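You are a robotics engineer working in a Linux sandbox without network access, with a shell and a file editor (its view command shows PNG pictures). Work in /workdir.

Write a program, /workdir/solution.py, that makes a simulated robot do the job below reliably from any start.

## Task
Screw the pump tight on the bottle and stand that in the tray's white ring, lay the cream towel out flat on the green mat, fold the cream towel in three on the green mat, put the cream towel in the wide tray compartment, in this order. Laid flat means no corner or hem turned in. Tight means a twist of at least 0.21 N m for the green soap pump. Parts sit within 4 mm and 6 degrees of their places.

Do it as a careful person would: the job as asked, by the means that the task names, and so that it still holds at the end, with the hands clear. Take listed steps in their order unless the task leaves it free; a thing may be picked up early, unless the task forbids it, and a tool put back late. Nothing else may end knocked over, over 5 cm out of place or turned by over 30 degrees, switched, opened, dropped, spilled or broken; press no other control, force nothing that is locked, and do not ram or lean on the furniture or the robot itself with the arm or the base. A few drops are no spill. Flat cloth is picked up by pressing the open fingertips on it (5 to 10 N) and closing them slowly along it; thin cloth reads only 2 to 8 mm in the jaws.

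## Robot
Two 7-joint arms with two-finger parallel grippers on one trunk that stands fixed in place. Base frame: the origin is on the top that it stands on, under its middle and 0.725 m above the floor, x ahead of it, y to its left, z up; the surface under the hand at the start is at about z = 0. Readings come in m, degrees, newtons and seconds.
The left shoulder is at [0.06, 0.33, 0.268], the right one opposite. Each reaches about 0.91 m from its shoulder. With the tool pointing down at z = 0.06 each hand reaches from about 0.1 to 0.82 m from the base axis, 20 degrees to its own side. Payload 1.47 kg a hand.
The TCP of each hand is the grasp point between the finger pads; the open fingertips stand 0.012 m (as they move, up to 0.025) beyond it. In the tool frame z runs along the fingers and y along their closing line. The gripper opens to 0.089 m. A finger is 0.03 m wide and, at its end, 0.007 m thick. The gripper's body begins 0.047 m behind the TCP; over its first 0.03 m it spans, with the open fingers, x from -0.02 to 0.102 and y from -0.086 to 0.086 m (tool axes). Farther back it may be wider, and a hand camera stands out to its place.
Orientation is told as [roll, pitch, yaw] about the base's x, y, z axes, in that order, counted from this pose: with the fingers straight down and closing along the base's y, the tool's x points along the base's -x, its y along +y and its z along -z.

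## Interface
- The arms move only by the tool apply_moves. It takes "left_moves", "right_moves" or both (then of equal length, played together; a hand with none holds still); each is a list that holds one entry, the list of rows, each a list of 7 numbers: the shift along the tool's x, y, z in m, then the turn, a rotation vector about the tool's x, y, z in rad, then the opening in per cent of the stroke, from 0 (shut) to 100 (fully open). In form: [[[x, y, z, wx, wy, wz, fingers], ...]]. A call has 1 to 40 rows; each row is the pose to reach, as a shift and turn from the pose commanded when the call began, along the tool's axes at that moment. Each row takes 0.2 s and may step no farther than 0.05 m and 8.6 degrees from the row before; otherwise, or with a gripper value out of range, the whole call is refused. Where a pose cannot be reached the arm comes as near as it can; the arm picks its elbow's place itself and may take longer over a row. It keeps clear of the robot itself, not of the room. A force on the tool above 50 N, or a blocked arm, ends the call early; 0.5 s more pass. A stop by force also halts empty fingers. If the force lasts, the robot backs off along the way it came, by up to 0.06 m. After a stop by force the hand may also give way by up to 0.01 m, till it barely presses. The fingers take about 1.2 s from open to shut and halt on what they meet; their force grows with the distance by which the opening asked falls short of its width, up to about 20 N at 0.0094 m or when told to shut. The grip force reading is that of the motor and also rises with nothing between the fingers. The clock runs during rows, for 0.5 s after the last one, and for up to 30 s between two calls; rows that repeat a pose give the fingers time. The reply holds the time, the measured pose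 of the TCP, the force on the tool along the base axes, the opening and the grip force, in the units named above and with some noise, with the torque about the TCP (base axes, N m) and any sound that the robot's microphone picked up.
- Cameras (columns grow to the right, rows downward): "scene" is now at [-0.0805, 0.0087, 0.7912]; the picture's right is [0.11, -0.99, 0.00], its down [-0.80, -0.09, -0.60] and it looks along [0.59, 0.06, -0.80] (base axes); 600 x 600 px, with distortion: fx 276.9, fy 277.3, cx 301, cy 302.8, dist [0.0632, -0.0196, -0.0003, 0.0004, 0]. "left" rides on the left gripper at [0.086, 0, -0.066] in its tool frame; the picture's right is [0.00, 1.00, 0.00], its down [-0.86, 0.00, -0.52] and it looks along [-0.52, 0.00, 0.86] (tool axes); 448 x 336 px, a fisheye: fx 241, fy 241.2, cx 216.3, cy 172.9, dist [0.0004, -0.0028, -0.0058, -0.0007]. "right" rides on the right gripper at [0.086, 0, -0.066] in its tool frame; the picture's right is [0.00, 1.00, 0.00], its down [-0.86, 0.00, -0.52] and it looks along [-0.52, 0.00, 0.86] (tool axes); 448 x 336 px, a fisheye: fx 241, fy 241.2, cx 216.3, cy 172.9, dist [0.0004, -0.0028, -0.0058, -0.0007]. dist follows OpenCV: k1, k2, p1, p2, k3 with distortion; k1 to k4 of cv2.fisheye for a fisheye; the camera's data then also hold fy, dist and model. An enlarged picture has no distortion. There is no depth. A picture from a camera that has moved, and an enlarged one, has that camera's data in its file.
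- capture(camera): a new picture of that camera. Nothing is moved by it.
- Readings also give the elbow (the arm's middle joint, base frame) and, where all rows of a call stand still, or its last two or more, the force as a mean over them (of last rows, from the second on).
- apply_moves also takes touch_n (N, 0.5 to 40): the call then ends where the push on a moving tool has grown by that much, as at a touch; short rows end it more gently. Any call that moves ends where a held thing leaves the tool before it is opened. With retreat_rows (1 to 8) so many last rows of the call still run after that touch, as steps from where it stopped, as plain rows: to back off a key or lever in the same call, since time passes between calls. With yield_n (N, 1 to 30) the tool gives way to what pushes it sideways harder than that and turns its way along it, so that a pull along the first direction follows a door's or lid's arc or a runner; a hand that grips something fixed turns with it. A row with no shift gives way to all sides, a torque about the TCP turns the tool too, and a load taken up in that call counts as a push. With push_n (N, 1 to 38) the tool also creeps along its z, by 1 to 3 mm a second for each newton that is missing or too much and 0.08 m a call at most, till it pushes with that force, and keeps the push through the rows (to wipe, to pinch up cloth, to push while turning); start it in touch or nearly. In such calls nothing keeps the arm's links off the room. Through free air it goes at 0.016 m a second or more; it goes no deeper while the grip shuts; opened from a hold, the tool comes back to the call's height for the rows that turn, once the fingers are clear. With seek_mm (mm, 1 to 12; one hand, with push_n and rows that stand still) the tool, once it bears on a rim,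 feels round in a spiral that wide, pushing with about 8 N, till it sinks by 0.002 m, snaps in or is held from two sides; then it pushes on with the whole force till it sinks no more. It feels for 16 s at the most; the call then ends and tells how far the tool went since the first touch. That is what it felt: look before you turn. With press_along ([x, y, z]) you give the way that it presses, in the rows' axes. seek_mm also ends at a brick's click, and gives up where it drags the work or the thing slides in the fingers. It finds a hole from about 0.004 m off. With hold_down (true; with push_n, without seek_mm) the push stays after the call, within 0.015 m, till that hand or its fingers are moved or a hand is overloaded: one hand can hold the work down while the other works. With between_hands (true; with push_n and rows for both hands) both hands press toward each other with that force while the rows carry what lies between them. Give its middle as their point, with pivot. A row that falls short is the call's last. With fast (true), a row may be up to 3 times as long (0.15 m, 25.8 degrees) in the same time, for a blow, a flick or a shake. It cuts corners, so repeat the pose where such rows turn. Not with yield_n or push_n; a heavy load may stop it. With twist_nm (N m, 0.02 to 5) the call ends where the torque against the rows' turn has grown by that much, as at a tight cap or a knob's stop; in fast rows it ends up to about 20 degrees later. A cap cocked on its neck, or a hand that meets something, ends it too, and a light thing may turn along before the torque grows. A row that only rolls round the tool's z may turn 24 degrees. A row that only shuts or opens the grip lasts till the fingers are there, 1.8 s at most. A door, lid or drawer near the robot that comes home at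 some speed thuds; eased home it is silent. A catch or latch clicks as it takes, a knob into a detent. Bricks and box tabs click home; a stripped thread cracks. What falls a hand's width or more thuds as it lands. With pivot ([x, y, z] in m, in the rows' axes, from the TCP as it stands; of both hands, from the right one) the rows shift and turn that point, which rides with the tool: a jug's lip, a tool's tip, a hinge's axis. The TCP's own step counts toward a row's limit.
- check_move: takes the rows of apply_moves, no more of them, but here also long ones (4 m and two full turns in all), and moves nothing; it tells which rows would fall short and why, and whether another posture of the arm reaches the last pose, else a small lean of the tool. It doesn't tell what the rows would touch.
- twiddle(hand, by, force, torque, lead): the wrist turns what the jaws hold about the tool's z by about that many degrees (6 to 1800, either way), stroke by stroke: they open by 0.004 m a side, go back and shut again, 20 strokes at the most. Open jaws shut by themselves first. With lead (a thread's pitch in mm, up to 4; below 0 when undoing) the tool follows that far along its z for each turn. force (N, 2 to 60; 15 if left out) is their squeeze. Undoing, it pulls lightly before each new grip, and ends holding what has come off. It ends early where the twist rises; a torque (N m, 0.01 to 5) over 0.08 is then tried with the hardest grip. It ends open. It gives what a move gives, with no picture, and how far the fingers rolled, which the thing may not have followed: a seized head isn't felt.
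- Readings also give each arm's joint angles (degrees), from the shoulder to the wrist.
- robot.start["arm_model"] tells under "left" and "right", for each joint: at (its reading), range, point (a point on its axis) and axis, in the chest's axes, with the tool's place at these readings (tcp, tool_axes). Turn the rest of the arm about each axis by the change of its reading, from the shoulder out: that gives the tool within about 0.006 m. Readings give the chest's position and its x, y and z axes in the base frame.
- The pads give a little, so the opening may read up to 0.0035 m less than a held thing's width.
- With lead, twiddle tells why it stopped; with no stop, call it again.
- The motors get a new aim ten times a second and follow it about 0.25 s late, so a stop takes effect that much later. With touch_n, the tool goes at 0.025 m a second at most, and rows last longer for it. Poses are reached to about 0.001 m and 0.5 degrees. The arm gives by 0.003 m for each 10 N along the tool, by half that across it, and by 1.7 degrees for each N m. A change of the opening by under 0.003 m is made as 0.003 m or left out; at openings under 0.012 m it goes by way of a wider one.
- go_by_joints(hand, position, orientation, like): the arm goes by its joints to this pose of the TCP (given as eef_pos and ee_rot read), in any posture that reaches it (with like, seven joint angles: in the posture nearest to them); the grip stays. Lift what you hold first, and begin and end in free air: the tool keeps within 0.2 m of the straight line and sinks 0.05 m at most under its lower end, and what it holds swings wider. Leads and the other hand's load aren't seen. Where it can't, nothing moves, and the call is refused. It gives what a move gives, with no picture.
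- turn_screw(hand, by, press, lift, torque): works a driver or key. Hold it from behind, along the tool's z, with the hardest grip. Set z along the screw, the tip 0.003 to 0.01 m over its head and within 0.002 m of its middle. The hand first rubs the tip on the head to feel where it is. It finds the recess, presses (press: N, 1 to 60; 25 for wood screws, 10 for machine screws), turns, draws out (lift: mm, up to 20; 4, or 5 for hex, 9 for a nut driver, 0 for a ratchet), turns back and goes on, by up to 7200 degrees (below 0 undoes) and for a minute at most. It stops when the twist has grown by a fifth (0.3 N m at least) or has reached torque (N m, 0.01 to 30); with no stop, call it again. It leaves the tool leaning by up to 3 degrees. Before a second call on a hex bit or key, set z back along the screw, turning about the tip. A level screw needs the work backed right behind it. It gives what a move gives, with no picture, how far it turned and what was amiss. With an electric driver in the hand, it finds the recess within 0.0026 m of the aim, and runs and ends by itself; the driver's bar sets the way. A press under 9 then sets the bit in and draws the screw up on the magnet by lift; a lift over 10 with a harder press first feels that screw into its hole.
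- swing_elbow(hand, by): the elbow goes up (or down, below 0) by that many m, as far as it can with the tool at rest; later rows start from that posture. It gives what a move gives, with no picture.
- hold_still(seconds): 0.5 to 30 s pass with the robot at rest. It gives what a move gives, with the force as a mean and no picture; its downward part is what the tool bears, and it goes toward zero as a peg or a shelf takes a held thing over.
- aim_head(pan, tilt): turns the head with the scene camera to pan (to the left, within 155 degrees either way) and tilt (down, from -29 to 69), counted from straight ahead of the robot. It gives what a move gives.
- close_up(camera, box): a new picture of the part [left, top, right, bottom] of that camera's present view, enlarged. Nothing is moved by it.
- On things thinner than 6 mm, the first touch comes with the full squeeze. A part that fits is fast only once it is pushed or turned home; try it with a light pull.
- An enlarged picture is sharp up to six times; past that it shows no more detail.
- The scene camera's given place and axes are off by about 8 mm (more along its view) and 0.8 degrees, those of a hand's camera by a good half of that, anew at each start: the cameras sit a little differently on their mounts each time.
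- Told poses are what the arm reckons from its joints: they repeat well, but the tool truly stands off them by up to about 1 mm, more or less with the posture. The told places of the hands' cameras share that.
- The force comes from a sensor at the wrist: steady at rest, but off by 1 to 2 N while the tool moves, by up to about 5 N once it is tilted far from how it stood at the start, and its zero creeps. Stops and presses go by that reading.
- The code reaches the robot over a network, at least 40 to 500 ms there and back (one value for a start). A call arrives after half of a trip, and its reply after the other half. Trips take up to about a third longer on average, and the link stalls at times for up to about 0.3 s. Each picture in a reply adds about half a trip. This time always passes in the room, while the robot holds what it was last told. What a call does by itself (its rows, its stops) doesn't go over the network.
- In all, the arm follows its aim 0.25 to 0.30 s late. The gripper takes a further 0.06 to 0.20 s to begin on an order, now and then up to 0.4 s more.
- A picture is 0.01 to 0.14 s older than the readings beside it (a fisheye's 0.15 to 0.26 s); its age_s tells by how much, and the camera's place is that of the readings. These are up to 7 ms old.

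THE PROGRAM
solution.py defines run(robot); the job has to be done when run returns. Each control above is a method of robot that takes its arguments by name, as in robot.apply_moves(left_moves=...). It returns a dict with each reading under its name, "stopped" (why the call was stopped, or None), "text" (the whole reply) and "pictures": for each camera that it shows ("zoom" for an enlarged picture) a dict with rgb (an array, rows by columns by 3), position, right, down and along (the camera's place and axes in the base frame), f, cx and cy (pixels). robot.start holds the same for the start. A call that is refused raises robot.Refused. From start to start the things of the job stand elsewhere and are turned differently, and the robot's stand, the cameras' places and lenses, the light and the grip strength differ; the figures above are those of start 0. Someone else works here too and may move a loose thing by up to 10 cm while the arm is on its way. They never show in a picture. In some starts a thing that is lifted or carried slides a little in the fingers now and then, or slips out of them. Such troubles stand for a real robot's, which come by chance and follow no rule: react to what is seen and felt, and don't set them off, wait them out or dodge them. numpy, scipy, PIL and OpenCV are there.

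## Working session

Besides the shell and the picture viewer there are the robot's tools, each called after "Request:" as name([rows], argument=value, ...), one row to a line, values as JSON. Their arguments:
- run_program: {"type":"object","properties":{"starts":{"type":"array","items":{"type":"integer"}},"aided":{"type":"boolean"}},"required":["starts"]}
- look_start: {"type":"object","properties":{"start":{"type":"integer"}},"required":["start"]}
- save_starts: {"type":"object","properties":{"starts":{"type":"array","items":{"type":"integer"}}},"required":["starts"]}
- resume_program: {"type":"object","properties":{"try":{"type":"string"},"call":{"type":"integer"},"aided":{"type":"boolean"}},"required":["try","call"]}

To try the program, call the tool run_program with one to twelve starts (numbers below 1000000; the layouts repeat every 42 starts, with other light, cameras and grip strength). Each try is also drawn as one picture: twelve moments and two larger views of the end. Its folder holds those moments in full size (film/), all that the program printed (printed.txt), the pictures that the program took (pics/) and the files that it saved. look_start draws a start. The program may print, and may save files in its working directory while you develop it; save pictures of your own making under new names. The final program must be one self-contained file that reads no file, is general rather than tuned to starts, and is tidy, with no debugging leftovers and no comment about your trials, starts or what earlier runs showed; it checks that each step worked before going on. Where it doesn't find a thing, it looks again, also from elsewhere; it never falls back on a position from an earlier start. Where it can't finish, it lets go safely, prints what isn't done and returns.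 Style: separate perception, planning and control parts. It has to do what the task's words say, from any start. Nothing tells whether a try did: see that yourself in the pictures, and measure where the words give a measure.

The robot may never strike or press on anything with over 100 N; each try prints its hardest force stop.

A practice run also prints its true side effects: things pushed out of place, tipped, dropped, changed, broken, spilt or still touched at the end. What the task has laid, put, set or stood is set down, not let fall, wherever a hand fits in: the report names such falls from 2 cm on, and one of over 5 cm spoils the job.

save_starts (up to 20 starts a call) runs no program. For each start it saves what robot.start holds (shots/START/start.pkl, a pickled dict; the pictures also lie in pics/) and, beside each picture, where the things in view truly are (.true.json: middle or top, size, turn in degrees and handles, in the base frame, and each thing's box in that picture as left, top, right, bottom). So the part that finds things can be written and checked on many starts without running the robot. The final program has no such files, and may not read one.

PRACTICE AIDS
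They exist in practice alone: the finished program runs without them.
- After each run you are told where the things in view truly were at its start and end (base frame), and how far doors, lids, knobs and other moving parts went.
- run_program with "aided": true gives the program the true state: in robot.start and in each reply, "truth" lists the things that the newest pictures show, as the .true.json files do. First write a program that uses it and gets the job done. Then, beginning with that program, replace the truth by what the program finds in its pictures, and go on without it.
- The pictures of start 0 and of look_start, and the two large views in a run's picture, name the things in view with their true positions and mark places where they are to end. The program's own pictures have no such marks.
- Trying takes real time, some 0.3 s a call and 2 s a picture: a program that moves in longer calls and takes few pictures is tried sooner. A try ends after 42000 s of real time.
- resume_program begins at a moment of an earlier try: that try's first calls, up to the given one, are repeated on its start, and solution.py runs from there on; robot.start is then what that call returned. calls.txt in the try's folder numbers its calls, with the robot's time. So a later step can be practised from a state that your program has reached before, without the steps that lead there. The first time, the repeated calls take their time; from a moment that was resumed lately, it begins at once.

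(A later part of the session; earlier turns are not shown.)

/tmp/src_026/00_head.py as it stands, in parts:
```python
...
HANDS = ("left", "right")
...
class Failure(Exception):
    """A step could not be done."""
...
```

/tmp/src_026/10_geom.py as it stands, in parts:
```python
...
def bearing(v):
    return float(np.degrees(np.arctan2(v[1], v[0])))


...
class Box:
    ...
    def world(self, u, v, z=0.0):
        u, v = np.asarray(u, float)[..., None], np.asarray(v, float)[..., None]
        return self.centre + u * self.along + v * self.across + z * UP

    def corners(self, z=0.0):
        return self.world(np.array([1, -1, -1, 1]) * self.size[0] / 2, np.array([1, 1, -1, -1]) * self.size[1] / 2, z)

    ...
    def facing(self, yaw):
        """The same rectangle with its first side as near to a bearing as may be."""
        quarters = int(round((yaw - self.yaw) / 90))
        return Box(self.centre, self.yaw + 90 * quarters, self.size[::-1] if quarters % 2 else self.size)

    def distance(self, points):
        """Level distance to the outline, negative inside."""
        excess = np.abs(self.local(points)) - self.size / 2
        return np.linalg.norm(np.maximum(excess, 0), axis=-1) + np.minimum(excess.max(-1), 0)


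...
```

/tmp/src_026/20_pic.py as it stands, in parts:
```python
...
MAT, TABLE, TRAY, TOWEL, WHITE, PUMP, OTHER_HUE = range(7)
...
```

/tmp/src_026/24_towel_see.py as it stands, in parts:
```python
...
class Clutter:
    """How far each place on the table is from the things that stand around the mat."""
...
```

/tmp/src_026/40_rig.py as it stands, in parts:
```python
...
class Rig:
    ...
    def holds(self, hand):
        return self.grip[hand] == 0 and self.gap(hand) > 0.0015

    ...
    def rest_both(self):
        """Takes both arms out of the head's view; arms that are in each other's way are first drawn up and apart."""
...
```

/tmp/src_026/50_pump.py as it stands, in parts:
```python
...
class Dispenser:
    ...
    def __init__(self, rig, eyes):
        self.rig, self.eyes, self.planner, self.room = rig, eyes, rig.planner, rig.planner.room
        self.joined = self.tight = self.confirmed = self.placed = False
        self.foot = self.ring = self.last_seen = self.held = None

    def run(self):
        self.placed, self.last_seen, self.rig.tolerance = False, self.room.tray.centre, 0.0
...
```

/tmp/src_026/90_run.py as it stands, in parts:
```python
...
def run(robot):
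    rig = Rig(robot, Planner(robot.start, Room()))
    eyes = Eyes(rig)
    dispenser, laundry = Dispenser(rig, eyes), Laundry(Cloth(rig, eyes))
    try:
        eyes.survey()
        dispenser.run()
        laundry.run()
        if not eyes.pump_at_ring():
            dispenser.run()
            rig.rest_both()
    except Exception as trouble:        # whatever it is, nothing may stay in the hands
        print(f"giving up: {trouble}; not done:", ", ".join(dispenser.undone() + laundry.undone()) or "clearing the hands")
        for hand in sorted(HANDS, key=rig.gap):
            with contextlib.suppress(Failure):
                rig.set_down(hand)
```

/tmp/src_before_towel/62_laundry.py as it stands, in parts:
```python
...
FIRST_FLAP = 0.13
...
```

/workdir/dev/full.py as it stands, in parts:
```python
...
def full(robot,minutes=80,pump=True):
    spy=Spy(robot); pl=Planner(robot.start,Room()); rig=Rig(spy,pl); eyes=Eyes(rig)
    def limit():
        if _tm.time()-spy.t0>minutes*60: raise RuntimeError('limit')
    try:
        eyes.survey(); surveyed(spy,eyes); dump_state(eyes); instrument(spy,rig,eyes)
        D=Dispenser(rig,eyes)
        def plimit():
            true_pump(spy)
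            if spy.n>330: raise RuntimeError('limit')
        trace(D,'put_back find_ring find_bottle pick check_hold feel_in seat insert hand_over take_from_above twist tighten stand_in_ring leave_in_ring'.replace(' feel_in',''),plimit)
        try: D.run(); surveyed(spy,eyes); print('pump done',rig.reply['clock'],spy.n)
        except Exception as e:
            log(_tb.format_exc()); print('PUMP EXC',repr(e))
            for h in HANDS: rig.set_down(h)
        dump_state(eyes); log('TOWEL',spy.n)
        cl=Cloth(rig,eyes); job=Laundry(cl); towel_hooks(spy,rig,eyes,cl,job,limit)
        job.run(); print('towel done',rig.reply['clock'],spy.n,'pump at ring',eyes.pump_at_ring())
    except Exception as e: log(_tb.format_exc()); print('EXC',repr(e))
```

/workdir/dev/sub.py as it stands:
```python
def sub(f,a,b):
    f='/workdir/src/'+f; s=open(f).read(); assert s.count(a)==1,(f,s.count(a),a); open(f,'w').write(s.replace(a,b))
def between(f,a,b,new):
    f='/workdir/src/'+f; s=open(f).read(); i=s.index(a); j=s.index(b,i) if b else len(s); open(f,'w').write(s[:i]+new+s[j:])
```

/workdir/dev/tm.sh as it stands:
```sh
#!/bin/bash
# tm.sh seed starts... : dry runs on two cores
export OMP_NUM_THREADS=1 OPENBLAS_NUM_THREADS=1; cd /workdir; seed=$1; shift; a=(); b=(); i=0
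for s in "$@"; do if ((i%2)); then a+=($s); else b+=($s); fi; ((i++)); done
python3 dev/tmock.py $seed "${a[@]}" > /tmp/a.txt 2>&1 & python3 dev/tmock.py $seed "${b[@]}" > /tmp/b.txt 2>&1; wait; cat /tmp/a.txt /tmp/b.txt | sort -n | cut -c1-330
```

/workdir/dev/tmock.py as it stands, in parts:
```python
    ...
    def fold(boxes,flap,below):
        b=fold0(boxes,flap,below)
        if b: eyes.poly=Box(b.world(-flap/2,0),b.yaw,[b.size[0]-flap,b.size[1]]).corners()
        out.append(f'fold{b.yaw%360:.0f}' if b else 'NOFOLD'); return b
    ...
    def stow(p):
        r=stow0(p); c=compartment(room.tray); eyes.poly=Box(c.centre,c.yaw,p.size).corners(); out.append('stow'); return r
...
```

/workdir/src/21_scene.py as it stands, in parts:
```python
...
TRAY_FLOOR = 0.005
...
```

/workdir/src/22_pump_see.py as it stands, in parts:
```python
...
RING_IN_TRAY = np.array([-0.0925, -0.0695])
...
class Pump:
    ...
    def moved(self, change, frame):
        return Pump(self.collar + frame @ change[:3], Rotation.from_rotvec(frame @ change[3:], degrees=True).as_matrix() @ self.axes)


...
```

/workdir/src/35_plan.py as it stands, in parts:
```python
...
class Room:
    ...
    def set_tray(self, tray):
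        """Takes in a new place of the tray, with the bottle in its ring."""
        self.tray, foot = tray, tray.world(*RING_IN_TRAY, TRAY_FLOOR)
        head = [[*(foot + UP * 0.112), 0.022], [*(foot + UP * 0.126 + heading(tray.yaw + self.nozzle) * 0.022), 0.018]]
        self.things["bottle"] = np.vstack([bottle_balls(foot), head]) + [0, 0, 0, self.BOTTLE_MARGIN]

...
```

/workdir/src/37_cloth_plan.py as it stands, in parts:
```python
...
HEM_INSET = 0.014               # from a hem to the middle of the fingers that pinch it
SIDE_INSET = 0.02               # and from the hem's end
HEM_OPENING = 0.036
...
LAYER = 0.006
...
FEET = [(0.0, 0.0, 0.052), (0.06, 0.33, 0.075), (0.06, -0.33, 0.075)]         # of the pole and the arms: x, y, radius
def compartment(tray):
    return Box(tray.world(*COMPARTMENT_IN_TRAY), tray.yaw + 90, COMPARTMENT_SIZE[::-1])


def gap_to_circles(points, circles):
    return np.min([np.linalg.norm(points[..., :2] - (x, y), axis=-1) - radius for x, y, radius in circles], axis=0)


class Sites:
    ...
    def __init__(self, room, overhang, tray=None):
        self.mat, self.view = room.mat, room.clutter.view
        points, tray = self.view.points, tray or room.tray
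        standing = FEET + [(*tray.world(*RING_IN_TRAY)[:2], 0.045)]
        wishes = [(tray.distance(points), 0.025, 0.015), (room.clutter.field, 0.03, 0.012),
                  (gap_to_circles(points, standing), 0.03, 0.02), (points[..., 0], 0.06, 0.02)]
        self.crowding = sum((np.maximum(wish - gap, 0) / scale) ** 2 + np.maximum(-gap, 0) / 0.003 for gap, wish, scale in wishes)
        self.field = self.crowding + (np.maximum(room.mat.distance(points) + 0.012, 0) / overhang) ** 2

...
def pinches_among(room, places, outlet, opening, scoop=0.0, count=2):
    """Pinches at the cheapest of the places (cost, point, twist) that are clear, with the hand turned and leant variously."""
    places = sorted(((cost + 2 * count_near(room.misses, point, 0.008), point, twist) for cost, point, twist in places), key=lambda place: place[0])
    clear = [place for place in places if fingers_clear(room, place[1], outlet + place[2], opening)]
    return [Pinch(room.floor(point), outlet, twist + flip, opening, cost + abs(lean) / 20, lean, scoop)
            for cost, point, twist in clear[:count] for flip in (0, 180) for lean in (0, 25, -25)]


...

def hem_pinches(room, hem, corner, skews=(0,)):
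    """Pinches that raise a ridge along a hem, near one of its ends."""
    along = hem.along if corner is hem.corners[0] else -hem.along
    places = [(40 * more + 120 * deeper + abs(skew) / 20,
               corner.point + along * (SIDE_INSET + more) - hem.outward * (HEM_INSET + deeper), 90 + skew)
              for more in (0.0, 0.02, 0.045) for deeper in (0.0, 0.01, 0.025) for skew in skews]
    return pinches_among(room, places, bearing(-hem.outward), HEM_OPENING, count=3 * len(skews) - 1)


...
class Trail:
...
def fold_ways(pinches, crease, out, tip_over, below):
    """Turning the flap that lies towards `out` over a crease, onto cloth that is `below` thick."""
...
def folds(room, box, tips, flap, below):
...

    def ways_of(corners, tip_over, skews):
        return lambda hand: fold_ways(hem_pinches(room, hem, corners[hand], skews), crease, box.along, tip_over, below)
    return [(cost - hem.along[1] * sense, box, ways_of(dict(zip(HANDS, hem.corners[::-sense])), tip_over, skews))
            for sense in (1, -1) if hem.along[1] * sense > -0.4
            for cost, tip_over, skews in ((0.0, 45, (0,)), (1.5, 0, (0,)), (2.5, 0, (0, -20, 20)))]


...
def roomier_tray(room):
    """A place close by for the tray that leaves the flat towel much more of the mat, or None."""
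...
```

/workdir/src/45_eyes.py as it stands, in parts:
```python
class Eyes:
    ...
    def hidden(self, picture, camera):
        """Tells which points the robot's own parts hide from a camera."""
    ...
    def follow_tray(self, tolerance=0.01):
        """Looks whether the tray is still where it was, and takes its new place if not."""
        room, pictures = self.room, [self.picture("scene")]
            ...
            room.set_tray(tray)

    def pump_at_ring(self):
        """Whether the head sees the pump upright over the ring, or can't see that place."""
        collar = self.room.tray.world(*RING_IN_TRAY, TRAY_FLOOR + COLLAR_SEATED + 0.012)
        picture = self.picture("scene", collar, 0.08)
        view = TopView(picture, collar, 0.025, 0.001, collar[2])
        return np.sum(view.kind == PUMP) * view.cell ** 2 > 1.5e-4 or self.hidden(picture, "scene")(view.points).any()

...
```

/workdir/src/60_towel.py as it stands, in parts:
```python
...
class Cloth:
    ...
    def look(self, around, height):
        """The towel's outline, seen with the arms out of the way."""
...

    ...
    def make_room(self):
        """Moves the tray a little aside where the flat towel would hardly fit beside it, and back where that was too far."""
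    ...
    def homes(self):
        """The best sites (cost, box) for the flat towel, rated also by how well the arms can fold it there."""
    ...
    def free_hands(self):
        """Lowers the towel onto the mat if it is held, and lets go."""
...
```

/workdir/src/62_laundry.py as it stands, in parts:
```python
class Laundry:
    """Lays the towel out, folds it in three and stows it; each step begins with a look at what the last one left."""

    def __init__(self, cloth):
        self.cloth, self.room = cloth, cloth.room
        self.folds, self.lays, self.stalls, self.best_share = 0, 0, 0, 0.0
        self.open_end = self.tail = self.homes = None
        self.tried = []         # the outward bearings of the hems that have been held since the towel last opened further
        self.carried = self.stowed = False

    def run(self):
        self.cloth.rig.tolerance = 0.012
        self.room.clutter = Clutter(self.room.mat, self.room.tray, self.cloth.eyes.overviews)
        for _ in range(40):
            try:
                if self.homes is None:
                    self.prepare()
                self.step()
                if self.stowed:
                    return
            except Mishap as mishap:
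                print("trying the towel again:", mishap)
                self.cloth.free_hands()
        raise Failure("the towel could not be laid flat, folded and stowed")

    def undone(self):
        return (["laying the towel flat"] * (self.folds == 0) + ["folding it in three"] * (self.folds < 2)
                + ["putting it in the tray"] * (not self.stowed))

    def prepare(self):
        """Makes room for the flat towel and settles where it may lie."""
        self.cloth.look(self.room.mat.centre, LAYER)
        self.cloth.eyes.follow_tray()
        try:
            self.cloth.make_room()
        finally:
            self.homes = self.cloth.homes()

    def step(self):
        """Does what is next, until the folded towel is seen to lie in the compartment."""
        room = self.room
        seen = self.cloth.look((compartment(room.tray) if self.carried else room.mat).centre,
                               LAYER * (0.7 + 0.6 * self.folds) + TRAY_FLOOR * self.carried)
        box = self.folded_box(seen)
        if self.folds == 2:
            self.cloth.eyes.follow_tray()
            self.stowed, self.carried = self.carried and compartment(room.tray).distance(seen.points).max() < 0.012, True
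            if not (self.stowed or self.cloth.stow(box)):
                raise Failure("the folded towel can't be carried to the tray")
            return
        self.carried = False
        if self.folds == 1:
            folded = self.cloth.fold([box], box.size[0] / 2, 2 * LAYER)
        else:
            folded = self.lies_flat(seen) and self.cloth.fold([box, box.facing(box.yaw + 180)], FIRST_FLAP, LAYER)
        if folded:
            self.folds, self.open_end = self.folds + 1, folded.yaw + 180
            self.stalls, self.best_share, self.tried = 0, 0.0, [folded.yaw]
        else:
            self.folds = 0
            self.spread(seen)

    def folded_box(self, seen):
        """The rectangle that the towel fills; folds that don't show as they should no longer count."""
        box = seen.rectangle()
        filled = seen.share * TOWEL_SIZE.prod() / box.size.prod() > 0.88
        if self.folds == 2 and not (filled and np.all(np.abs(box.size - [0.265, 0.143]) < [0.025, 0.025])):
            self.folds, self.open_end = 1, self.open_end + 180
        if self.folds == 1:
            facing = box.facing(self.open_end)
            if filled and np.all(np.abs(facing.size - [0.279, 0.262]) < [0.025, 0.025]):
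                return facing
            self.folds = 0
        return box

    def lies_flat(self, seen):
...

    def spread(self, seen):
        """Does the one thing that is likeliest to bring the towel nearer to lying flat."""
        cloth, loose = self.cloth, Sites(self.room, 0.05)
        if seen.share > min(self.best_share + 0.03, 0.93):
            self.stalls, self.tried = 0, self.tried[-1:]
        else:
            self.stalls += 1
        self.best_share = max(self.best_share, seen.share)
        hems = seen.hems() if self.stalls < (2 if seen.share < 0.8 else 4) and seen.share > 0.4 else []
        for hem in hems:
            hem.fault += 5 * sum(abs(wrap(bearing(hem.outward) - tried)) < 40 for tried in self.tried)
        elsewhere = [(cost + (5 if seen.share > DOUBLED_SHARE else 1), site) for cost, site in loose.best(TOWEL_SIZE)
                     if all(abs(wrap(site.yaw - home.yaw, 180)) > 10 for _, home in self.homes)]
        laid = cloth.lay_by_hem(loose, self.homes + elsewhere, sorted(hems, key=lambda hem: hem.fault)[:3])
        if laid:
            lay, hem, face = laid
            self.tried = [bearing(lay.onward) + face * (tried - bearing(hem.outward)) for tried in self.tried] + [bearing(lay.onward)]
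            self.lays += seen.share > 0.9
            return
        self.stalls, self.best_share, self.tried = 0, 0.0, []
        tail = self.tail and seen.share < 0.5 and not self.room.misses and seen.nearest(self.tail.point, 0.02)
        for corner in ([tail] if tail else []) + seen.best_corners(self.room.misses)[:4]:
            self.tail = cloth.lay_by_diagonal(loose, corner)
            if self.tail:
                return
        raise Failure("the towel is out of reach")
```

```bash
cd /workdir; python3 - <<'E'
exec(open('/workdir/dev/sub.py').read())
between('62_laundry.py','class Laundry:','    def undone(self):','''class Laundry:
    """Lays the towel out, folds it in three and stows it; each step begins with a look at what the last one left."""

    def __init__(self, cloth):
        self.cloth, self.room = cloth, cloth.room
        self.folds, self.lays, self.stalls, self.carries, self.best_share = 0, 0, 0, 0, 0.0
        self.open_end = self.tail = self.homes = self.tray = None
        self.tried = []         # the outward bearings of the hems that have been held since the towel last opened further
        self.stowed = False

    def run(self, watch):
        """`watch` is called before each step, to see that the earlier work still holds."""
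        self.room.clutter = Clutter(self.room.mat, self.room.tray, self.cloth.eyes.overviews)
        for _ in range(32):
            try:
                watch()
                self.cloth.rig.tolerance = 0.012
                self.prepare()
                self.step()
                if self.stowed:
                    return
            except Mishap as mishap:
                print("trying the towel again:", mishap)
                self.cloth.free_hands()
        raise Failure("the towel could not be laid flat, folded and stowed")

''')
between('62_laundry.py','    def prepare(self):','    def folded_box(self, seen):','''    def prepare(self):
        """Makes room for the flat towel, once, and settles where it may lie, again whenever the tray has moved."""
        if self.tray is None:
            self.cloth.look(self.room.mat.centre, LAYER)
            self.cloth.eyes.follow_tray()
            self.tray = self.room.tray
            self.cloth.make_room()
        if self.homes is None or self.tray is not self.room.tray:
            self.homes, self.tray = self.cloth.homes(), self.room.tray

    def step(self):
        """Does what is next, until the folded towel is seen to lie in the compartment."""
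        room, carried = self.room, self.carries > 0
        seen = self.cloth.look((compartment(room.tray) if carried else room.mat).centre,
                               LAYER * (0.7 + 0.6 * self.folds) + TRAY_FLOOR * carried)
        box = self.folded_box(seen)
        if self.folds == 2:
            self.cloth.eyes.follow_tray()
            smooth = seen.share > 0.32 or self.carries > 2
            self.stowed = carried and smooth and compartment(room.tray).distance(seen.points).max() < 0.012
            if not (self.stowed or self.cloth.stow(box)):
                raise Failure("the folded towel can't be carried to the tray")
            self.carries += 1
            return
        self.carries = 0
        if self.folds == 1:
            folded = self.cloth.fold([box], box.size[0] / 2, 2 * LAYER)
        else:
            folded = self.lies_flat(seen) and self.cloth.fold([box, box.facing(box.yaw + 180)], FIRST_FLAP, LAYER)
        if folded:
            self.folds, self.open_end, self.cloth.chooser.doubt = self.folds + 1, folded.yaw + 180, 0.0
            self.stalls, self.best_share, self.tried = 0, 0.0, [folded.yaw]
        else:
            self.folds = 0
            self.spread(seen)

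''')
sub('62_laundry.py','''        self.stalls, self.best_share, self.tried = 0, 0.0, []
        tail =''','''        self.stalls, self.best_share, self.tried = 0, 0.0, []
        cloth.chooser.doubt += 0.5 * bool(hems)
        tail =''')
sub('50_pump.py','''    def undone(self):''','''    def keep(self):
        """Looks whether the bottle still stands in the ring, and stands it there again if not."""
        self.rig.rest_both()
        if self.repeats < 2 and not self.eyes.pump_at_ring():
            self.eyes.follow_tray()
            if not self.eyes.pump_at_ring():
                self.repeats += 1
                self.run()

    def undone(self):''')
sub('50_pump.py','''        self.foot = self.ring = self.last_seen = self.held = None
''','''        self.foot = self.ring = self.last_seen = self.held = None
        self.repeats = 0
''')
sub('90_run.py','''        laundry.run()
        if not eyes.pump_at_ring():
            dispenser.run()
            rig.rest_both()
''','''        laundry.run(dispenser.keep)
''')
sub('45_eyes.py','''        return np.sum(view.kind == PUMP) * view.cell ** 2 > 1.5e-4 or self.hidden(picture, "scene")(view.points).any()''','''        unseen = self.hidden(picture, "scene")(view.points) | ~view.colours.any(-1)
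        return np.sum(view.kind == PUMP) * view.cell ** 2 > 1.5e-4 or unseen.any()''')
E
sed -i 's/job.run(); print/job.run(D.keep); print/' dev/full.py; sed -i 's/job.prepare(); out.append(f.prep/job.prepare(); out.append(f'"'"'prep/' dev/tmock.py; cat src/90_run.py; cat dev/pmock.py | head -60
```

```text
# ---------------------------------------------------------------- the job as a whole

def run(robot):
    rig = Rig(robot, Planner(robot.start, Room()))
    eyes = Eyes(rig)
    dispenser, laundry = Dispenser(rig, eyes), Laundry(Cloth(rig, eyes))
    try:
        eyes.survey()
        dispenser.run()
        laundry.run(dispenser.keep)
    except Exception as trouble:        # whatever it is, nothing may stay in the hands
        print(f"giving up: {trouble}; not done:", ", ".join(dispenser.undone() + laundry.undone()) or "clearing the hands")
        for hand in sorted(HANDS, key=rig.gap):
            with contextlib.suppress(Failure):
                rig.set_down(hand)
# dry run of the pump job on the kinematic mock: pmock.py tilt shift start...
exec(open('/workdir/dev/mock.py').read())
import time,warnings; warnings.filterwarnings('ignore')
def dry(s,tilt,shift):
    m,rig,eyes,cl,T=setup(s); room=rig.planner.room; room.things={}; rng=np.random.default_rng(s)
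    P=T['green soap pump']; a=heading(P['yaw']+90); a=a*np.sign(a@heading(T['washstand tray']['yaw']))
    W=dict(pump=Pump(np.array(P['centre'])+0.031*a,np.column_stack([np.cross(UP,a),UP,a]) ,0.9),foot=at_height(T['ribbed bottle']['centre'],0.005),by=None,holder=None,joined=False)
    if shift:
        comp=compartment(room.tray)
        for _ in range(200):
            d=at_height(rng.uniform(-0.1,0.1,2),0); k=rng.integers(2); p=W['pump'].collar+d*k; f=W['foot']+d*(1-k)
            if np.linalg.norm(d)<0.1 and room.tray.distance(f)<-0.035 and room.tray.distance(np.array([p+0.04*a,p-0.085*a])).max()<-0.02 and min(np.linalg.norm((p+t*a-f)[:2]) for t in(-0.08,-0.04,0,0.04))>0.06: break
        W['pump']=Pump(p,W['pump'].axes,0.9); W['foot']=f
    ring=room.tray.world(*RING_IN_TRAY,TRAY_FLOOR); real=m.apply_moves
    def pump():
        if W['by']: p=W['held'].pump(m.pose(W['by'])); W['pump']=Pump(p.collar,p.axes,0.9)
        return W['pump']
    def apply_moves(twist_nm=None,**k):
        pump(); r=real(**k)
        for h in HANDS:
            if h+'_moves' not in k: continue
            g=k[h+'_moves'][0][-1][6]; pos,ax=m.pose(h)
            if g>0 and W['by']==h:
                p=pump(); W['by']=None
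                if not W['holder'] and not W['joined']: W['pump']=Pump(at_height(p.collar,room.floor(p.collar)[2]+0.0145),p.axes,0.9)
            if g>0 and W['holder']==h: W['holder']=None
            if g==0:
                d=np.linalg.norm(pos-pump().collar)
                if W['by']==h or (d<0.03 and W['holder']!=h):
                    if W['by']!=h:
                        p=pump()
                        if not p.upright: p=Pump(p.collar,turn(ax[:,1],-tilt)@p.axes)
                        W['by']=h; W['held']=Held((pos,ax),p)
                    m.g[h]=0.029
                elif d<0.07: m.g[h]=0.047; W['holder']=h
        return m.reply(r['stopped'],r['text'])
    m.apply_moves=apply_moves
    globals()['fit_pump']=lambda *a,**k:pump()
    eyes.pump_view=lambda *a:None; eyes.ring_near=lambda *a:ring; eyes.neck_near=lambda *a,**k:W['foot']; eyes.pump_near=lambda *a:pump()
    def bottle_near(h,spot): return W['foot'] if eyes.visit(h,W['foot']+UP*NECK_HEIGHT,0.22) else None
    eyes.bottle_near=bottle_near
    eyes.picture=lambda *a:painted(m.start,room,[np.array(c)*[1,1,0] for c in Box(T['cream towel']['centre'],0,[0.22,0.22]).corners()])
    D=Dispenser(rig,eyes); D.upright_pump=lambda *a:pump()
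    def press(h,axes,point,clearance=0.003,force=6):
        z=W['foot'][2]+COLLAR_ON_THREAD if not D.tight else point[2] if force==3 else ring[2]+COLLAR_SEATED
        rig.carry(h,D.held.upright(at_height(point,z),axes)); W['joined']=True; return at_height(point,z)
    D.press=press
    def tighten(h): rig.set_fingers([h],45,0); D.roll(h,178,8,pitch=0); rig.set_fingers([h],100); D.roll(h,-178,8,pitch=0); D.held.axes=turn([0,0,1],180)@D.held.axes; rig.set_fingers([h],0); D.roll(h,rng.uniform(10,170),8,pitch=0)
    D.tighten=tighten
    out=[]; globals()['print']=lambda *a:out.append(a[-1]); t0=time.time()
    try: D.run(); res='ok'
    except Failure as e:
        import traceback; res='FAIL '+str(e)+' '+'>'.join(f.name for f in traceback.extract_tb(e.__traceback__)[2:])
    del globals()['print']
    print(s,res,f'noz {abs(wrap(room.nozzle+room.tray.yaw-bearing(ring-room.mat.centre))):.0f} near {room.mat.distance(ring):.2f}',f't={m.t:.0f} cpu={time.time()-t0:.0f}',[str(o)+':'+'>'.join(f.name for f in __import__('traceback').extract_tb(o.__traceback__)[2:-1]) for o in out][:3],m.short[:2],flush=True)
if __name__=='__main__':
    for s in sys.argv[3:]: dry(int(s),float(sys.argv[1]),int(sys.argv[2]))
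```

```bash
cd /workdir; python3 - <<'E'
exec(open('/workdir/dev/sub.py').read())
sub('62_laundry.py','''            if not (self.stowed or self.cloth.stow(box)):
                raise Failure("the folded towel can't be carried to the tray")
            self.carries += 1
''','''            self.carries += 1
            if not (self.stowed or self.cloth.stow(box)):
                raise Failure("the folded towel can't be carried to the tray")
''')
E
export OMP_NUM_THREADS=1 OPENBLAS_NUM_THREADS=1; (python3 dev/pmock.py 0 0 $(seq 0 2 41) > /tmp/p1.txt 2>&1 & python3 dev/pmock.py 0 0 $(seq 1 2 41) > /tmp/p2.txt 2>&1; wait); cat /tmp/p1.txt /tmp/p2.txt | sort -n | cut -c1-220
```

```text
0 ok noz 56 near 0.18 t=91 cpu=5 [] []
1 ok noz 60 near 0.07 t=95 cpu=7 [] []
2 ok noz 67 near 0.14 t=96 cpu=6 [] []
3 ok noz 37 near 0.17 t=92 cpu=6 [] []
4 ok noz 104 near 0.05 t=99 cpu=6 [] []
5 ok noz 66 near 0.06 t=93 cpu=7 [] []
6 ok noz 15 near 0.27 t=92 cpu=6 [] []
7 ok noz 96 near 0.21 t=95 cpu=7 [] []
8 ok noz 14 near 0.17 t=92 cpu=6 [] []
9 ok noz 63 near 0.20 t=94 cpu=5 [] []
10 ok noz 10 near 0.04 t=93 cpu=6 [] []
11 ok noz 54 near -0.06 t=94 cpu=5 [] []
12 ok noz 37 near -0.02 t=127 cpu=8 ['the right arm finds no way:insert>aim_at_neck'] []
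13 ok noz 2 near 0.16 t=102 cpu=6 [] []
14 ok noz 97 near 0.10 t=91 cpu=6 [] []
15 ok noz 121 near 0.22 t=91 cpu=6 [] []
16 ok noz 5 near 0.22 t=96 cpu=6 [] []
17 ok noz 70 near -0.00 t=93 cpu=8 [] []
18 ok noz 2 near 0.21 t=93 cpu=6 [] []
19 ok noz 45 near -0.09 t=92 cpu=7 [] []
20 ok noz 32 near 0.14 t=94 cpu=6 [] []
21 ok noz 48 near -0.01 t=96 cpu=6 [] []
22 ok noz 22 near 0.08 t=90 cpu=6 [] []
23 ok noz 154 near 0.18 t=92 cpu=6 [] []
24 ok noz 21 near 0.08 t=96 cpu=6 [] []
25 ok noz 20 near 0.12 t=91 cpu=6 [] []
26 ok noz 60 near 0.01 t=95 cpu=7 [] []
27 ok noz 42 near -0.06 t=91 cpu=6 [] []
28 ok noz 7 near 0.13 t=94 cpu=6 [] []
29 ok noz 52 near 0.00 t=96 cpu=4 [] []
30 ok noz 55 near 0.01 t=122 cpu=8 ['the right arm finds no way:insert>aim_at_neck'] []
31 ok noz 48 near -0.02 t=98 cpu=7 [] []
32 ok noz 28 near 0.18 t=89 cpu=6 [] []
33 ok noz 52 near -0.00 t=94 cpu=7 [] []
34 ok noz 50 near 0.14 t=89 cpu=6 [] []
35 ok noz 140 near 0.16 t=99 cpu=7 [] []
36 ok noz 21 near 0.00 t=88 cpu=6 [] []
37 ok noz 3 near 0.19 t=94 cpu=5 [] []
38 ok noz 35 near -0.03 t=96 cpu=7 [] []
39 ok noz 57 near 0.02 t=99 cpu=5 [] []
40 ok noz 44 near -0.08 t=92 cpu=8 [] []
41 ok noz 43 near -0.03 t=97 cpu=5 [] []
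```

```bash
cd /workdir; NOZ=30 dev/tm.sh 0 1 3 5 7 10 15 17 19 23 24 27 35 36 41 11 13 38 0 2 4 12 28 30 | cut -c1-300
```

```text
0 t=253 cpu=13.0 prep10s c1.4 trail-r M90 L(121>0 m8.4) s(88>90 m6.2 off9 tr17 cl147) fold180 fold360 stow stowed
1 t=250 cpu=8.3 prep5s c1.8 trail-r M90 L(124>90 m8.1) L(90>90 m8.8 off9 tr14 cl221) fold270 fold90 stow stowed
2 t=248 cpu=15.0 prep15s c1.2 trail-l M0 L(35>0 m9.9) s(89>90 m9.8 off9 tr26 cl138) fold178 fold358 stow stowed
3 t=248 cpu=10.3 prep4s c1.8 trail-r M90 L(57>90 m9.5) L(97>90 m8.8 off9 tr22 cl216) fold269 fold89 stow stowed
4 t=243 cpu=10.8 prep12s c0.3 trail-l M105 L(70>90 m10.2) L(91>90 m10.6 off-32 tr26 cl42) fold91 fold271 stow stowed
5 t=266 cpu=7.9 slideTrue 22 prep10s c4.5 SLID[ 0.032 -0.014] c1.9 trail-r M90 L(60>90 m8.7) L(93>90 m8.6 off9 tr25 cl151) fold273 fold93 stow stowed
7 t=263 cpu=10.9 slideTrue -11 prep9s c1.9 SLID[0.034 0.007] c1.6 trail-r M90 L(57>90 m9.9) L(96>90 m10.4 off9 tr16 cl216) fold88 fold268 stow stowed
10 t=263 cpu=11.0 slideTrue 11 prep8s c2.0 SLID[ 0.033 -0.01 ] c1.7 trail-r M90 L(58>90 m8.1) L(89>90 m8.4 off9 tr24 cl221) fold90 fold270 stow stowed
11 t=247 cpu=7.8 prep11s c1.5 trail-l M90 L(121>90 m10.5) L(87>90 m10.7 off9 tr17 cl30) fold270 fold90 stow stowed
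12 t=270 cpu=11.7 prep10s c1.3 trail-l M0 L(35>180 m8.8) s(92>90 m10.3 off9 tr33 cl105) fold180 fold0 stow stowed
13 t=248 cpu=11.5 prep10s c0.8 trail-r M90 L(61>90 m10.9) L(91>90 m10.9 off9 tr27 cl99) fold272 fold92 stow stowed
15 t=264 cpu=9.1 slideTrue -22 prep9s c2.0 SLID[0.034 0.008] c1.7 trail-r M90 L(123>90 m10.0) L(92>90 m10.4 off9 tr14 cl195) fold89 fold269 stow stowed
17 t=311 cpu=10.1 slideTrue 11 prep8s c11.4 SLID[0.035 0.001] c4.1 trail-l M84 L(48>84 m8.6) L(83>84 m7.8 off24 tr12 cl189) NOFOLD L(80>84 m5.6 off24 tr12 cl189) fold267 fold87 stow stowed
19 t=282 cpu=7.9 slideTrue 22 prep11s c14.8 SLID[ 0.032 -0.015] c4.4 trail-l M84 L(117>60 m7.7) s(151>174 m7.5 off28 tr9 cl119) fold263 fold83 stow stowed
23 t=248 cpu=8.2 prep3s c1.7 trail-r M90 L(123>90 m8.3) L(99>90 m10.1 off9 tr20 cl216) fold273 fold93 stow stowed
24 t=282 cpu=9.3 slideTrue 0 prep13s c2.9 SLID[ 0.035 -0.004] c1.9 trail-l M90 L(121>90 m6.8) L(81>90 m8.7 off9 tr23 cl221) fold269 fold89 stow stowed
27 t=433 cpu=7.5 slideTrue 22 prep11s c4.7 SLID[ 0.032 -0.013] c1.8 trail-r M90 L(124>60 m7.8) L(57>60 m6.7 off45 tr-0 cl180) NOFOLD L(60>60 m8.2 off45 tr-0 cl180) NOFOLD s(150>150 m8.3 off45 tr-0 cl180) NOFOLD L(60>60 m8.2 off45 tr-0 cl180) NOFOLD s(152>150 m8.1 off45 tr-0 cl180) fold240 fold60 sto
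28 t=412 cpu=13.2 prep6s c1.4 trail-l M0 L(149>180 m9.3) MISHAP(out of reach [(57, 'left', array([0.155, 0.153, 0.034]))]) MISHAP(out of reach [(77, 'left', array([0.155, 0.153, 0.034]))]) MISHAP(out of reach [(97, 'left', array([0.155, 0.153, 0.034]))]) L(-1>0 m10.4 off9 tr20 cl66) fold178 fold358 
30 t=253 cpu=12.7 prep15s c1.3 trail-l M0 L(148>180 m10.3) s(92>90 m10.2 off9 tr23 cl151) fold180 fold0 stow stowed
35 t=254 cpu=7.9 prep4s c1.8 trail-l M90 L(125>90 m9.6) L(91>90 m10.1 off9 tr13 cl221) fold270 fold90 stow stowed
36 t=275 cpu=10.7 slideTrue -22 prep9s c11.1 SLID[0.034 0.008] c1.9 trail-r M90 L(124>90 m8.3) L(83>90 m7.6 off9 tr15 cl216) fold268 fold88 stow stowed
38 t=247 cpu=9.2 prep6s c1.9 trail-l M90 L(59>90 m10.3) L(93>90 m9.8 off9 tr14 cl83) fold269 fold89 stow stowed
41 t=511 cpu=14.5 slideTrue 11 prep9s c2.1 SLID[0.034 0.006] c1.7 trail-l M90 L(56>90 m8.7) L(88>90 m10.4 off9 tr20 cl216) NOFOLD L(89>90 m7.0 off9 tr20 cl216) NOFOLD L(88>90 m7.0 off9 tr20 cl216) NOFOLD L(92>90 m7.0 off9 tr20 cl216) NOFOLD L(92>90 m7.0 off9 tr20 cl216) NOFOLD L(90>90 m7.0 off9 tr20
```

```bash
cd /workdir; cat dev/nofold.py; cat dev/homes.py | head -30; grep -n "BOTTLE_MARGIN" src/*.py; grep -n "carries" src/62_laundry.py
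```

```text
exec(open('/workdir/dev/mock.py').read())
import warnings; warnings.filterwarnings('ignore')
def first_block(pl,hand,way):
    arm=pl.arms[hand]; room=pl.room; s=way.poses; counts=pl._counts([s]); path=s[:1]+[p for a,b,n in zip(s,s[1:],counts) for p in interpolate(a,b,n)]
    q,own=arm.postures(path[0][0][None],path[0][1][None]); best=(-1,'noposture')
    for q0 in q:
        x=q0[None]
        for k,(p,a) in enumerate(path):
            x,miss=arm.solve(x,p[None],a[None],6); b=arm.balls(x); w={k_:float(v[0]) for k_,v in why(arm,room,x).items()}; w['joints']-=0.01; w['miss']=0.004-miss[0]
            w['clear']=float(arm.clearance(b)[0]); w['bottle']=float(ball_gaps(b,BALL_RADII,room.things['bottle'][:,:3],room.things['bottle'][:,3])[0])
            bad=[k_ for k_,v in w.items() if v<=0]
            if bad: break
        else: return 'ok'
        best=max(best,(k,'+'.join(bad)))
    return f'{best[0]}/{len(path)}:{best[1]}'
for s in map(int,sys.argv[1:]):
    m,rig,eyes,cl,T=setup(s); room=rig.planner.room; rng=np.random.default_rng(s)
    room.clutter=c=Clutter(room.mat,room.tray,eyes.overviews); c.free|=eyes.hidden(eyes.overviews[0],'scene')(c.view.points); c._measure()
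    home=min(cl.homes(),key=lambda h:h[0])[1]; res=[]; shown=0
    for i in range(8):
        b0=Box(home.centre+rng.normal(0,0.007,3),home.yaw+rng.normal(0,2.5),home.size)
        for box in (b0,b0.facing(b0.yaw+180)):
            ch=list(folds(room,box,[Corner(p,0) for p in box.corners()],THIRD,LAYER)); r=cl.chooser.two(ch,dict.fromkeys(HANDS,REST_POSTURE))
            res.append(f"{r[1]['left'].merit:.1f}" if r else 'NO')
            if not r and shown<2:
                shown+=1
                for cost,_,w in ch:
                    for h in HANDS:
                        from collections import Counter
                        print('   ',s,round(box.yaw),f'{cost:.1f}',h,dict(Counter(first_block(rig.planner,h,x) for x in w(h))))
    print(s,round(home.yaw),res[::2],res[1::2],flush=True)
# homes.py starts... : draws homes and tells why folds fail
exec(open('/workdir/dev/mock.py').read())
import warnings; warnings.filterwarnings('ignore')
ims=[]
for s in map(int,sys.argv[1:]):
    m,rig,eyes,cl,T=setup(s); room=rig.planner.room
    room.clutter=c=Clutter(room.mat,room.tray,eyes.overviews); c.free|=eyes.hidden(eyes.overviews[0],'scene')(c.view.points); c._measure()
    v=TopView(eyes.overviews[0],room.mat.centre+[0.08,0,0],0.4,0.0016); im=np.clip(v.colours*1.3,0,255).astype(np.uint8)[:,:,::-1].copy()
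    px=lambda P:tuple(int(round(x)) for x in((np.asarray(P)[:2]-v.origin[:2])/v.cell)[::-1])
    def poly(b,col): cv2.polylines(im,[np.array([px(p) for p in b.corners()])],True,col,1)
    poly(room.mat,(0,255,0)); poly(room.tray,(0,160,255)); cv2.circle(im,px(room.things['bottle'][0]),17,(255,255,0),1)
    for x,y,r in FEET: cv2.circle(im,px([x,y]),int(r/v.cell),(0,0,255),1)
    H=sorted(cl.homes(),key=lambda h:h[0]); print(s,[(round(c,1),b.centre[:2].round(3),round(b.yaw)) for c,b in H])
    for k,(c,b) in enumerate(H[:2]): poly(b,[(255,255,255),(150,150,150)][k])
    im=im[::-1,::-1].copy(); cv2.putText(im,str(s),(5,25),0,0.8,(0,255,255),2); ims.append(im)
ims+=[np.zeros_like(ims[0])]*(-len(ims)%4)
cv2.imwrite('/tmp/a.png',np.vstack([np.hstack(ims[i:i+4]) for i in range(0,len(ims),4)]))
src/35_plan.py:8:    BOTTLE_MARGIN = 0.008
src/35_plan.py:19:        self.things["bottle"] = np.vstack([bottle_balls(foot), head]) + [0, 0, 0, self.BOTTLE_MARGIN]
6:        self.folds, self.lays, self.stalls, self.carries, self.best_share = 0, 0, 0, 0, 0.0
43:        room, carried = self.room, self.carries > 0
49:            smooth = seen.share > 0.32 or self.carries > 2
51:            self.carries += 1
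55:        self.carries = 0
```

```bash
cd /workdir; python3 - <<'E'
s=open('dev/nofold.py').read()
s=s.replace("    home=min(cl.homes()","    goal=roomier_tray(room)\n    if goal: room.set_tray(goal)\n    home=min(cl.homes()").replace('THIRD','FIRST_FLAP').replace("print(s,round(home.yaw),","print(s,round(home.yaw),home.centre.round(3),'bottle',room.things['bottle'][0,:2].round(3),").replace('shown<2','shown<1')
open('dev/nofold.py','w').write(s)
E
export OMP_NUM_THREADS=1 OPENBLAS_NUM_THREADS=1; (NOZ=30 python3 dev/nofold.py 41 17 36 24 > /tmp/n1.txt 2>&1 & NOZ=30 python3 dev/nofold.py 27 19 5 10 > /tmp/n2.txt 2>&1; wait); cat /tmp/n1.txt /tmp/n2.txt | cut -c1-330
```

```text
    41 91 0.0 left {'-1/11:noposture': 6, 'ok': 4, '0/11:room': 2}
    41 91 0.0 right {'10/11:room': 2, 'ok': 5, '6/11:room+joints+bottle': 2, '6/11:room+bottle': 3}
    41 91 1.5 left {'-1/11:noposture': 6, 'ok': 4, '0/11:room': 2}
    41 91 1.5 right {'ok': 6, '7/11:room+bottle': 4, '6/11:room+bottle': 2}
    41 91 2.5 left {'-1/11:noposture': 16, 'ok': 16, '0/11:room': 8, '5/11:pole+clear': 2, '6/11:pole+clear': 2, '1/11:joints': 4}
    41 91 2.5 right {'ok': 21, '7/11:room+bottle': 12, '6/11:room+bottle': 6, '5/11:room+bottle': 2, '7/11:room+joints+bottle': 2, '1/11:clear': 4, '8/11:room+bottle': 1}
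    41 91 -0.0 left {'ok': 3, '9/11:clear': 4, '6/11:room+bottle': 5}
    41 91 -0.0 right {'0/11:clear': 8, '0/11:pole+clear': 4}
    41 91 1.5 left {'ok': 6, '7/11:room+bottle': 4, '6/11:room+bottle': 2}
    41 91 1.5 right {'0/11:clear': 8, '0/11:pole+clear': 4}
    41 91 2.5 left {'ok': 25, '7/11:room+bottle': 13, '6/11:room+bottle': 5, '-1/11:noposture': 1, '5/11:room+bottle': 2, '1/11:joints': 1, '8/11:room+bottle': 1}
    41 91 2.5 right {'0/11:clear': 30, '0/11:pole+clear': 16, 'ok': 2}
41 90 [ 0.246 -0.015  0.   ] bottle [ 0.44  -0.011] ['NO', '2.0', 'NO', '2.6', '1.0', 'NO', 'NO', '1.5'] ['-0.0', 'NO', '0.1', 'NO', 'NO', 'NO', 'NO', 'NO']
    17 265 0.1 left {'ok': 4, '6/11:room+bottle': 1, '0/11:clear': 7}
    17 265 0.1 right {'-1/11:noposture': 6, '1/11:joints': 4, '0/11:wrist_base+room+clear': 2}
    17 265 1.6 left {'ok': 4, '7/11:room+bottle': 1, '0/11:clear': 7}
    17 265 1.6 right {'-1/11:noposture': 6, '1/11:joints': 4, '0/11:wrist_base+room+clear': 2}
    17 265 2.6 left {'ok': 20, '7/11:room+bottle': 2, '0/11:clear': 26}
    17 265 2.6 right {'-1/11:noposture': 28, '1/11:joints': 9, '0/11:wrist_base+room+clear': 7, '5/11:pole+clear': 2, '2/11:joints': 2}
    17 265 -0.1 left {'0/11:pole+clear': 8, '0/11:clear': 4}
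    17 265 -0.1 right {'ok': 7, '6/11:room+bottle': 1, '-1/11:noposture': 4}
    17 265 1.4 left {'0/11:pole+clear': 8, '0/11:clear': 4}
    17 265 1.4 right {'ok': 7, '7/11:room+bottle': 1, '-1/11:noposture': 4}
    17 265 2.4 left {'0/11:pole+clear': 28, '0/11:clear': 20}
    17 265 2.4 right {'ok': 26, '7/11:room+bottle': 2, '-1/11:noposture': 14, '0/11:room': 2, '2/11:joints': 1, '1/11:joints': 2, '4/11:joints': 1}
17 84 [ 0.183 -0.012  0.   ] bottle [ 0.443 -0.056] ['3.7', '3.7', '3.3', '2.6', '3.3', '3.0', '3.1', '3.8'] ['1.1', '0.2', '1.6', '2.0', '1.1', '1.6', '1.5', 'NO']
36 90 [ 0.211 -0.015  0.   ] bottle [ 0.431 -0.178] ['6.2', '6.7', '6.0', '7.0', '6.6', '6.3', '6.5', '5.6'] ['2.4', '2.5', '2.6', '1.9', '2.1', '2.5', '2.2', '1.9']
24 90 [ 0.211 -0.015  0.   ] bottle [ 0.398 -0.298] ['4.1', '6.0', '6.2', '6.0', '4.8', '4.1', '5.6', '4.9'] ['3.1', '3.9', '3.6', '3.3', '2.8', '3.3', '4.6', '2.6']
    27 243 -0.5 left {'0/11:clear': 8, '3/11:pole+clear': 2, '0/11:pole+clear': 1, '4/11:pole+clear': 1}
    27 243 -0.5 right {'ok': 4, '4/11:room+bottle': 2, '-1/11:noposture': 4, '2/11:joints': 2}
    27 243 1.0 left {'0/11:clear': 8, '4/11:pole+clear': 3, '0/11:pole+clear': 1}
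    27 243 1.0 right {'ok': 4, '5/11:room+bottle': 2, '-1/11:noposture': 4, '2/11:joints': 2}
    27 243 2.0 left {'0/11:clear': 35, '4/11:pole+clear': 3, '0/11:pole+clear': 6, '1/11:pole+clear': 1, '3/11:pole+clear': 3}
    27 243 2.0 right {'ok': 21, '5/11:room+bottle': 3, '-1/11:noposture': 8, '2/11:joints': 6, '4/11:room+bottle': 3, '0/11:room': 4, '1/11:joints': 2, '6/11:room+bottle': 1}
27 60 [ 0.239 -0.015  0.   ] bottle [ 0.413 -0.205] ['9.8', '8.4', '9.0', '8.8', '9.2', '9.0', '8.4', '8.0'] ['6.2', 'NO', '4.8', '5.4', '5.2', '5.4', '5.2', 'NO']
19 84 [ 0.186 -0.009  0.   ] bottle [ 0.371 -0.18 ] ['5.2', '6.3', '5.2', '5.3', '5.4', '5.2', '5.4', '5.3'] ['-0.1', '-1.9', '-1.5', '-0.8', '-2.1', '0.6', '-0.7', '-0.8']
5 90 [ 0.205 -0.015  0.   ] bottle [ 0.479 -0.065] ['5.3', '5.3', '4.8', '4.6', '5.8', '4.8', '4.9', '4.8'] ['3.9', '4.5', '5.0', '4.5', '3.5', '4.6', '4.9', '4.4']
10 90 [ 0.236 -0.015  0.   ] bottle [0.48  0.144] ['3.5', '6.0', '4.6', '4.7', '1.5', '4.0', '3.8', '3.7'] ['5.6', '6.3', '5.7', '5.4', '5.8', '5.7', '5.9', '5.8']
```

```bash
cd /workdir; python3 - <<'E'
exec(open('/workdir/dev/sub.py').read())
sub('37_cloth_plan.py','''        standing = FEET + [(*tray.world(*RING_IN_TRAY)[:2], 0.045)]
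        wishes = [(tray.distance(points), 0.025, 0.015), (room.clutter.field, 0.03, 0.012),
                  (gap_to_circles(points, standing), 0.03, 0.02), (points[..., 0], 0.06, 0.02)]
''','''        bottle = [(*tray.world(*RING_IN_TRAY)[:2], 0.045)]
        wishes = [(tray.distance(points), 0.025, 0.015), (room.clutter.field, 0.03, 0.012), (points[..., 0], 0.06, 0.02),
                  (gap_to_circles(points, FEET), 0.03, 0.02), (gap_to_circles(points, bottle), 0.06, 0.025)]
''')
sub('37_cloth_plan.py','''def hem_pinches(room, hem, corner, skews=(0,)):
    """Pinches that raise a ridge along a hem, near one of its ends."""
    along = hem.along if corner is hem.corners[0] else -hem.along
    places = [(40 * more + 120 * deeper + abs(skew) / 20,
               corner.point + along * (SIDE_INSET + more) - hem.outward * (HEM_INSET + deeper), 90 + skew)
              for more in (0.0, 0.02, 0.045) for deeper in (0.0, 0.01, 0.025) for skew in skews]
    return pinches_among(room, places, bearing(-hem.outward), HEM_OPENING, count=3 * len(skews) - 1)
''','''def hem_pinches(room, hem, corner, freely=False):
    """Pinches that raise a ridge along a hem, near one of its ends; `freely` admits skew ones and those farther in."""
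    along = hem.along if corner is hem.corners[0] else -hem.along
    places = [(40 * more + (240 if freely else 120) * deeper + abs(skew) / 20,
               corner.point + along * (SIDE_INSET + more) - hem.outward * (HEM_INSET + deeper), 90 + skew)
              for more in (0.0, 0.02, 0.04) for deeper in (0.0, 0.01, 0.025) for skew in ((0, -20, 20) if freely else (0,))]
    return pinches_among(room, places, bearing(-hem.outward), HEM_OPENING, count=10 if freely else 2)
''')
sub('37_cloth_plan.py','''    def ways_of(corners, tip_over, skews):
        return lambda hand: fold_ways(hem_pinches(room, hem, corners[hand], skews), crease, box.along, tip_over, below)
    return [(cost - hem.along[1] * sense, box, ways_of(dict(zip(HANDS, hem.corners[::-sense])), tip_over, skews))
            for sense in (1, -1) if hem.along[1] * sense > -0.4
            for cost, tip_over, skews in ((0.0, 45, (0,)), (1.5, 0, (0,)), (2.5, 0, (0, -20, 20)))]
''','''    def ways_of(corners, tip_over, freely):
        return lambda hand: fold_ways(hem_pinches(room, hem, corners[hand], freely), crease, box.along, tip_over, below)
    return [(cost - hem.along[1] * sense, box, ways_of(dict(zip(HANDS, hem.corners[::-sense])), tip_over, freely))
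            for sense in (1, -1) if hem.along[1] * sense > -0.4
            for cost, tip_over, freely in ((0.0, 45, False), (1.5, 0, False), (2.5, 0, True))]
''')
E
export OMP_NUM_THREADS=1 OPENBLAS_NUM_THREADS=1; (NOZ=30 python3 dev/nofold.py 41 17 36 24 > /tmp/n1.txt 2>&1 & NOZ=30 python3 dev/nofold.py 27 19 5 10 > /tmp/n2.txt 2>&1; wait); cat /tmp/n1.txt /tmp/n2.txt | cut -c1-330
```

```text
41 90 [ 0.236 -0.015  0.   ] bottle [ 0.453 -0.029] ['1.9', '3.4', '3.5', '4.0', '2.4', '4.1', '2.4', '1.9'] ['2.3', '1.2', '2.1', '3.3', '1.3', '2.8', '2.6', '1.9']
17 84 [ 0.183 -0.012  0.   ] bottle [ 0.443 -0.056] ['3.7', '3.7', '3.3', '2.6', '3.3', '3.0', '3.1', '3.8'] ['1.1', '0.2', '1.6', '2.0', '1.1', '1.6', '1.5', '-1.3']
36 90 [ 0.208 -0.015  0.   ] bottle [ 0.431 -0.178] ['6.1', '6.5', '5.8', '6.8', '6.4', '6.2', '6.4', '5.4'] ['2.2', '2.2', '2.6', '1.7', '1.8', '2.4', '2.0', '1.7']
24 90 [ 0.202 -0.015  0.   ] bottle [ 0.398 -0.298] ['5.3', '5.9', '5.6', '5.4', '4.4', '3.4', '5.3', '4.4'] ['2.7', '3.3', '3.0', '2.4', '2.3', '3.5', '4.4', '1.3']
27 90 [ 0.196 -0.015  0.   ] bottle [ 0.415 -0.187] ['5.8', '5.3', '6.2', '5.4', '5.6', '5.7', '4.9', '5.0'] ['1.3', '-0.5', '0.3', '0.9', '1.5', '1.0', '-0.1', '-0.2']
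19 84 [ 0.183 -0.012  0.   ] bottle [ 0.375 -0.162] ['5.2', '5.8', '5.2', '5.4', '5.5', '5.2', '5.4', '5.3'] ['0.3', '0.1', '-0.1', '-0.9', '-1.1', '0.4', '-0.5', '-0.9']
5 90 [ 0.205 -0.015  0.   ] bottle [ 0.479 -0.065] ['5.3', '5.3', '4.8', '4.6', '5.8', '4.8', '4.9', '4.8'] ['3.9', '4.5', '5.0', '4.5', '3.5', '4.6', '4.9', '4.4']
10 90 [ 0.236 -0.015  0.   ] bottle [0.48  0.144] ['3.5', '6.0', '4.6', '4.7', '1.5', '4.0', '3.8', '3.7'] ['5.6', '6.3', '5.7', '5.4', '5.8', '5.7', '5.9', '5.8']
```

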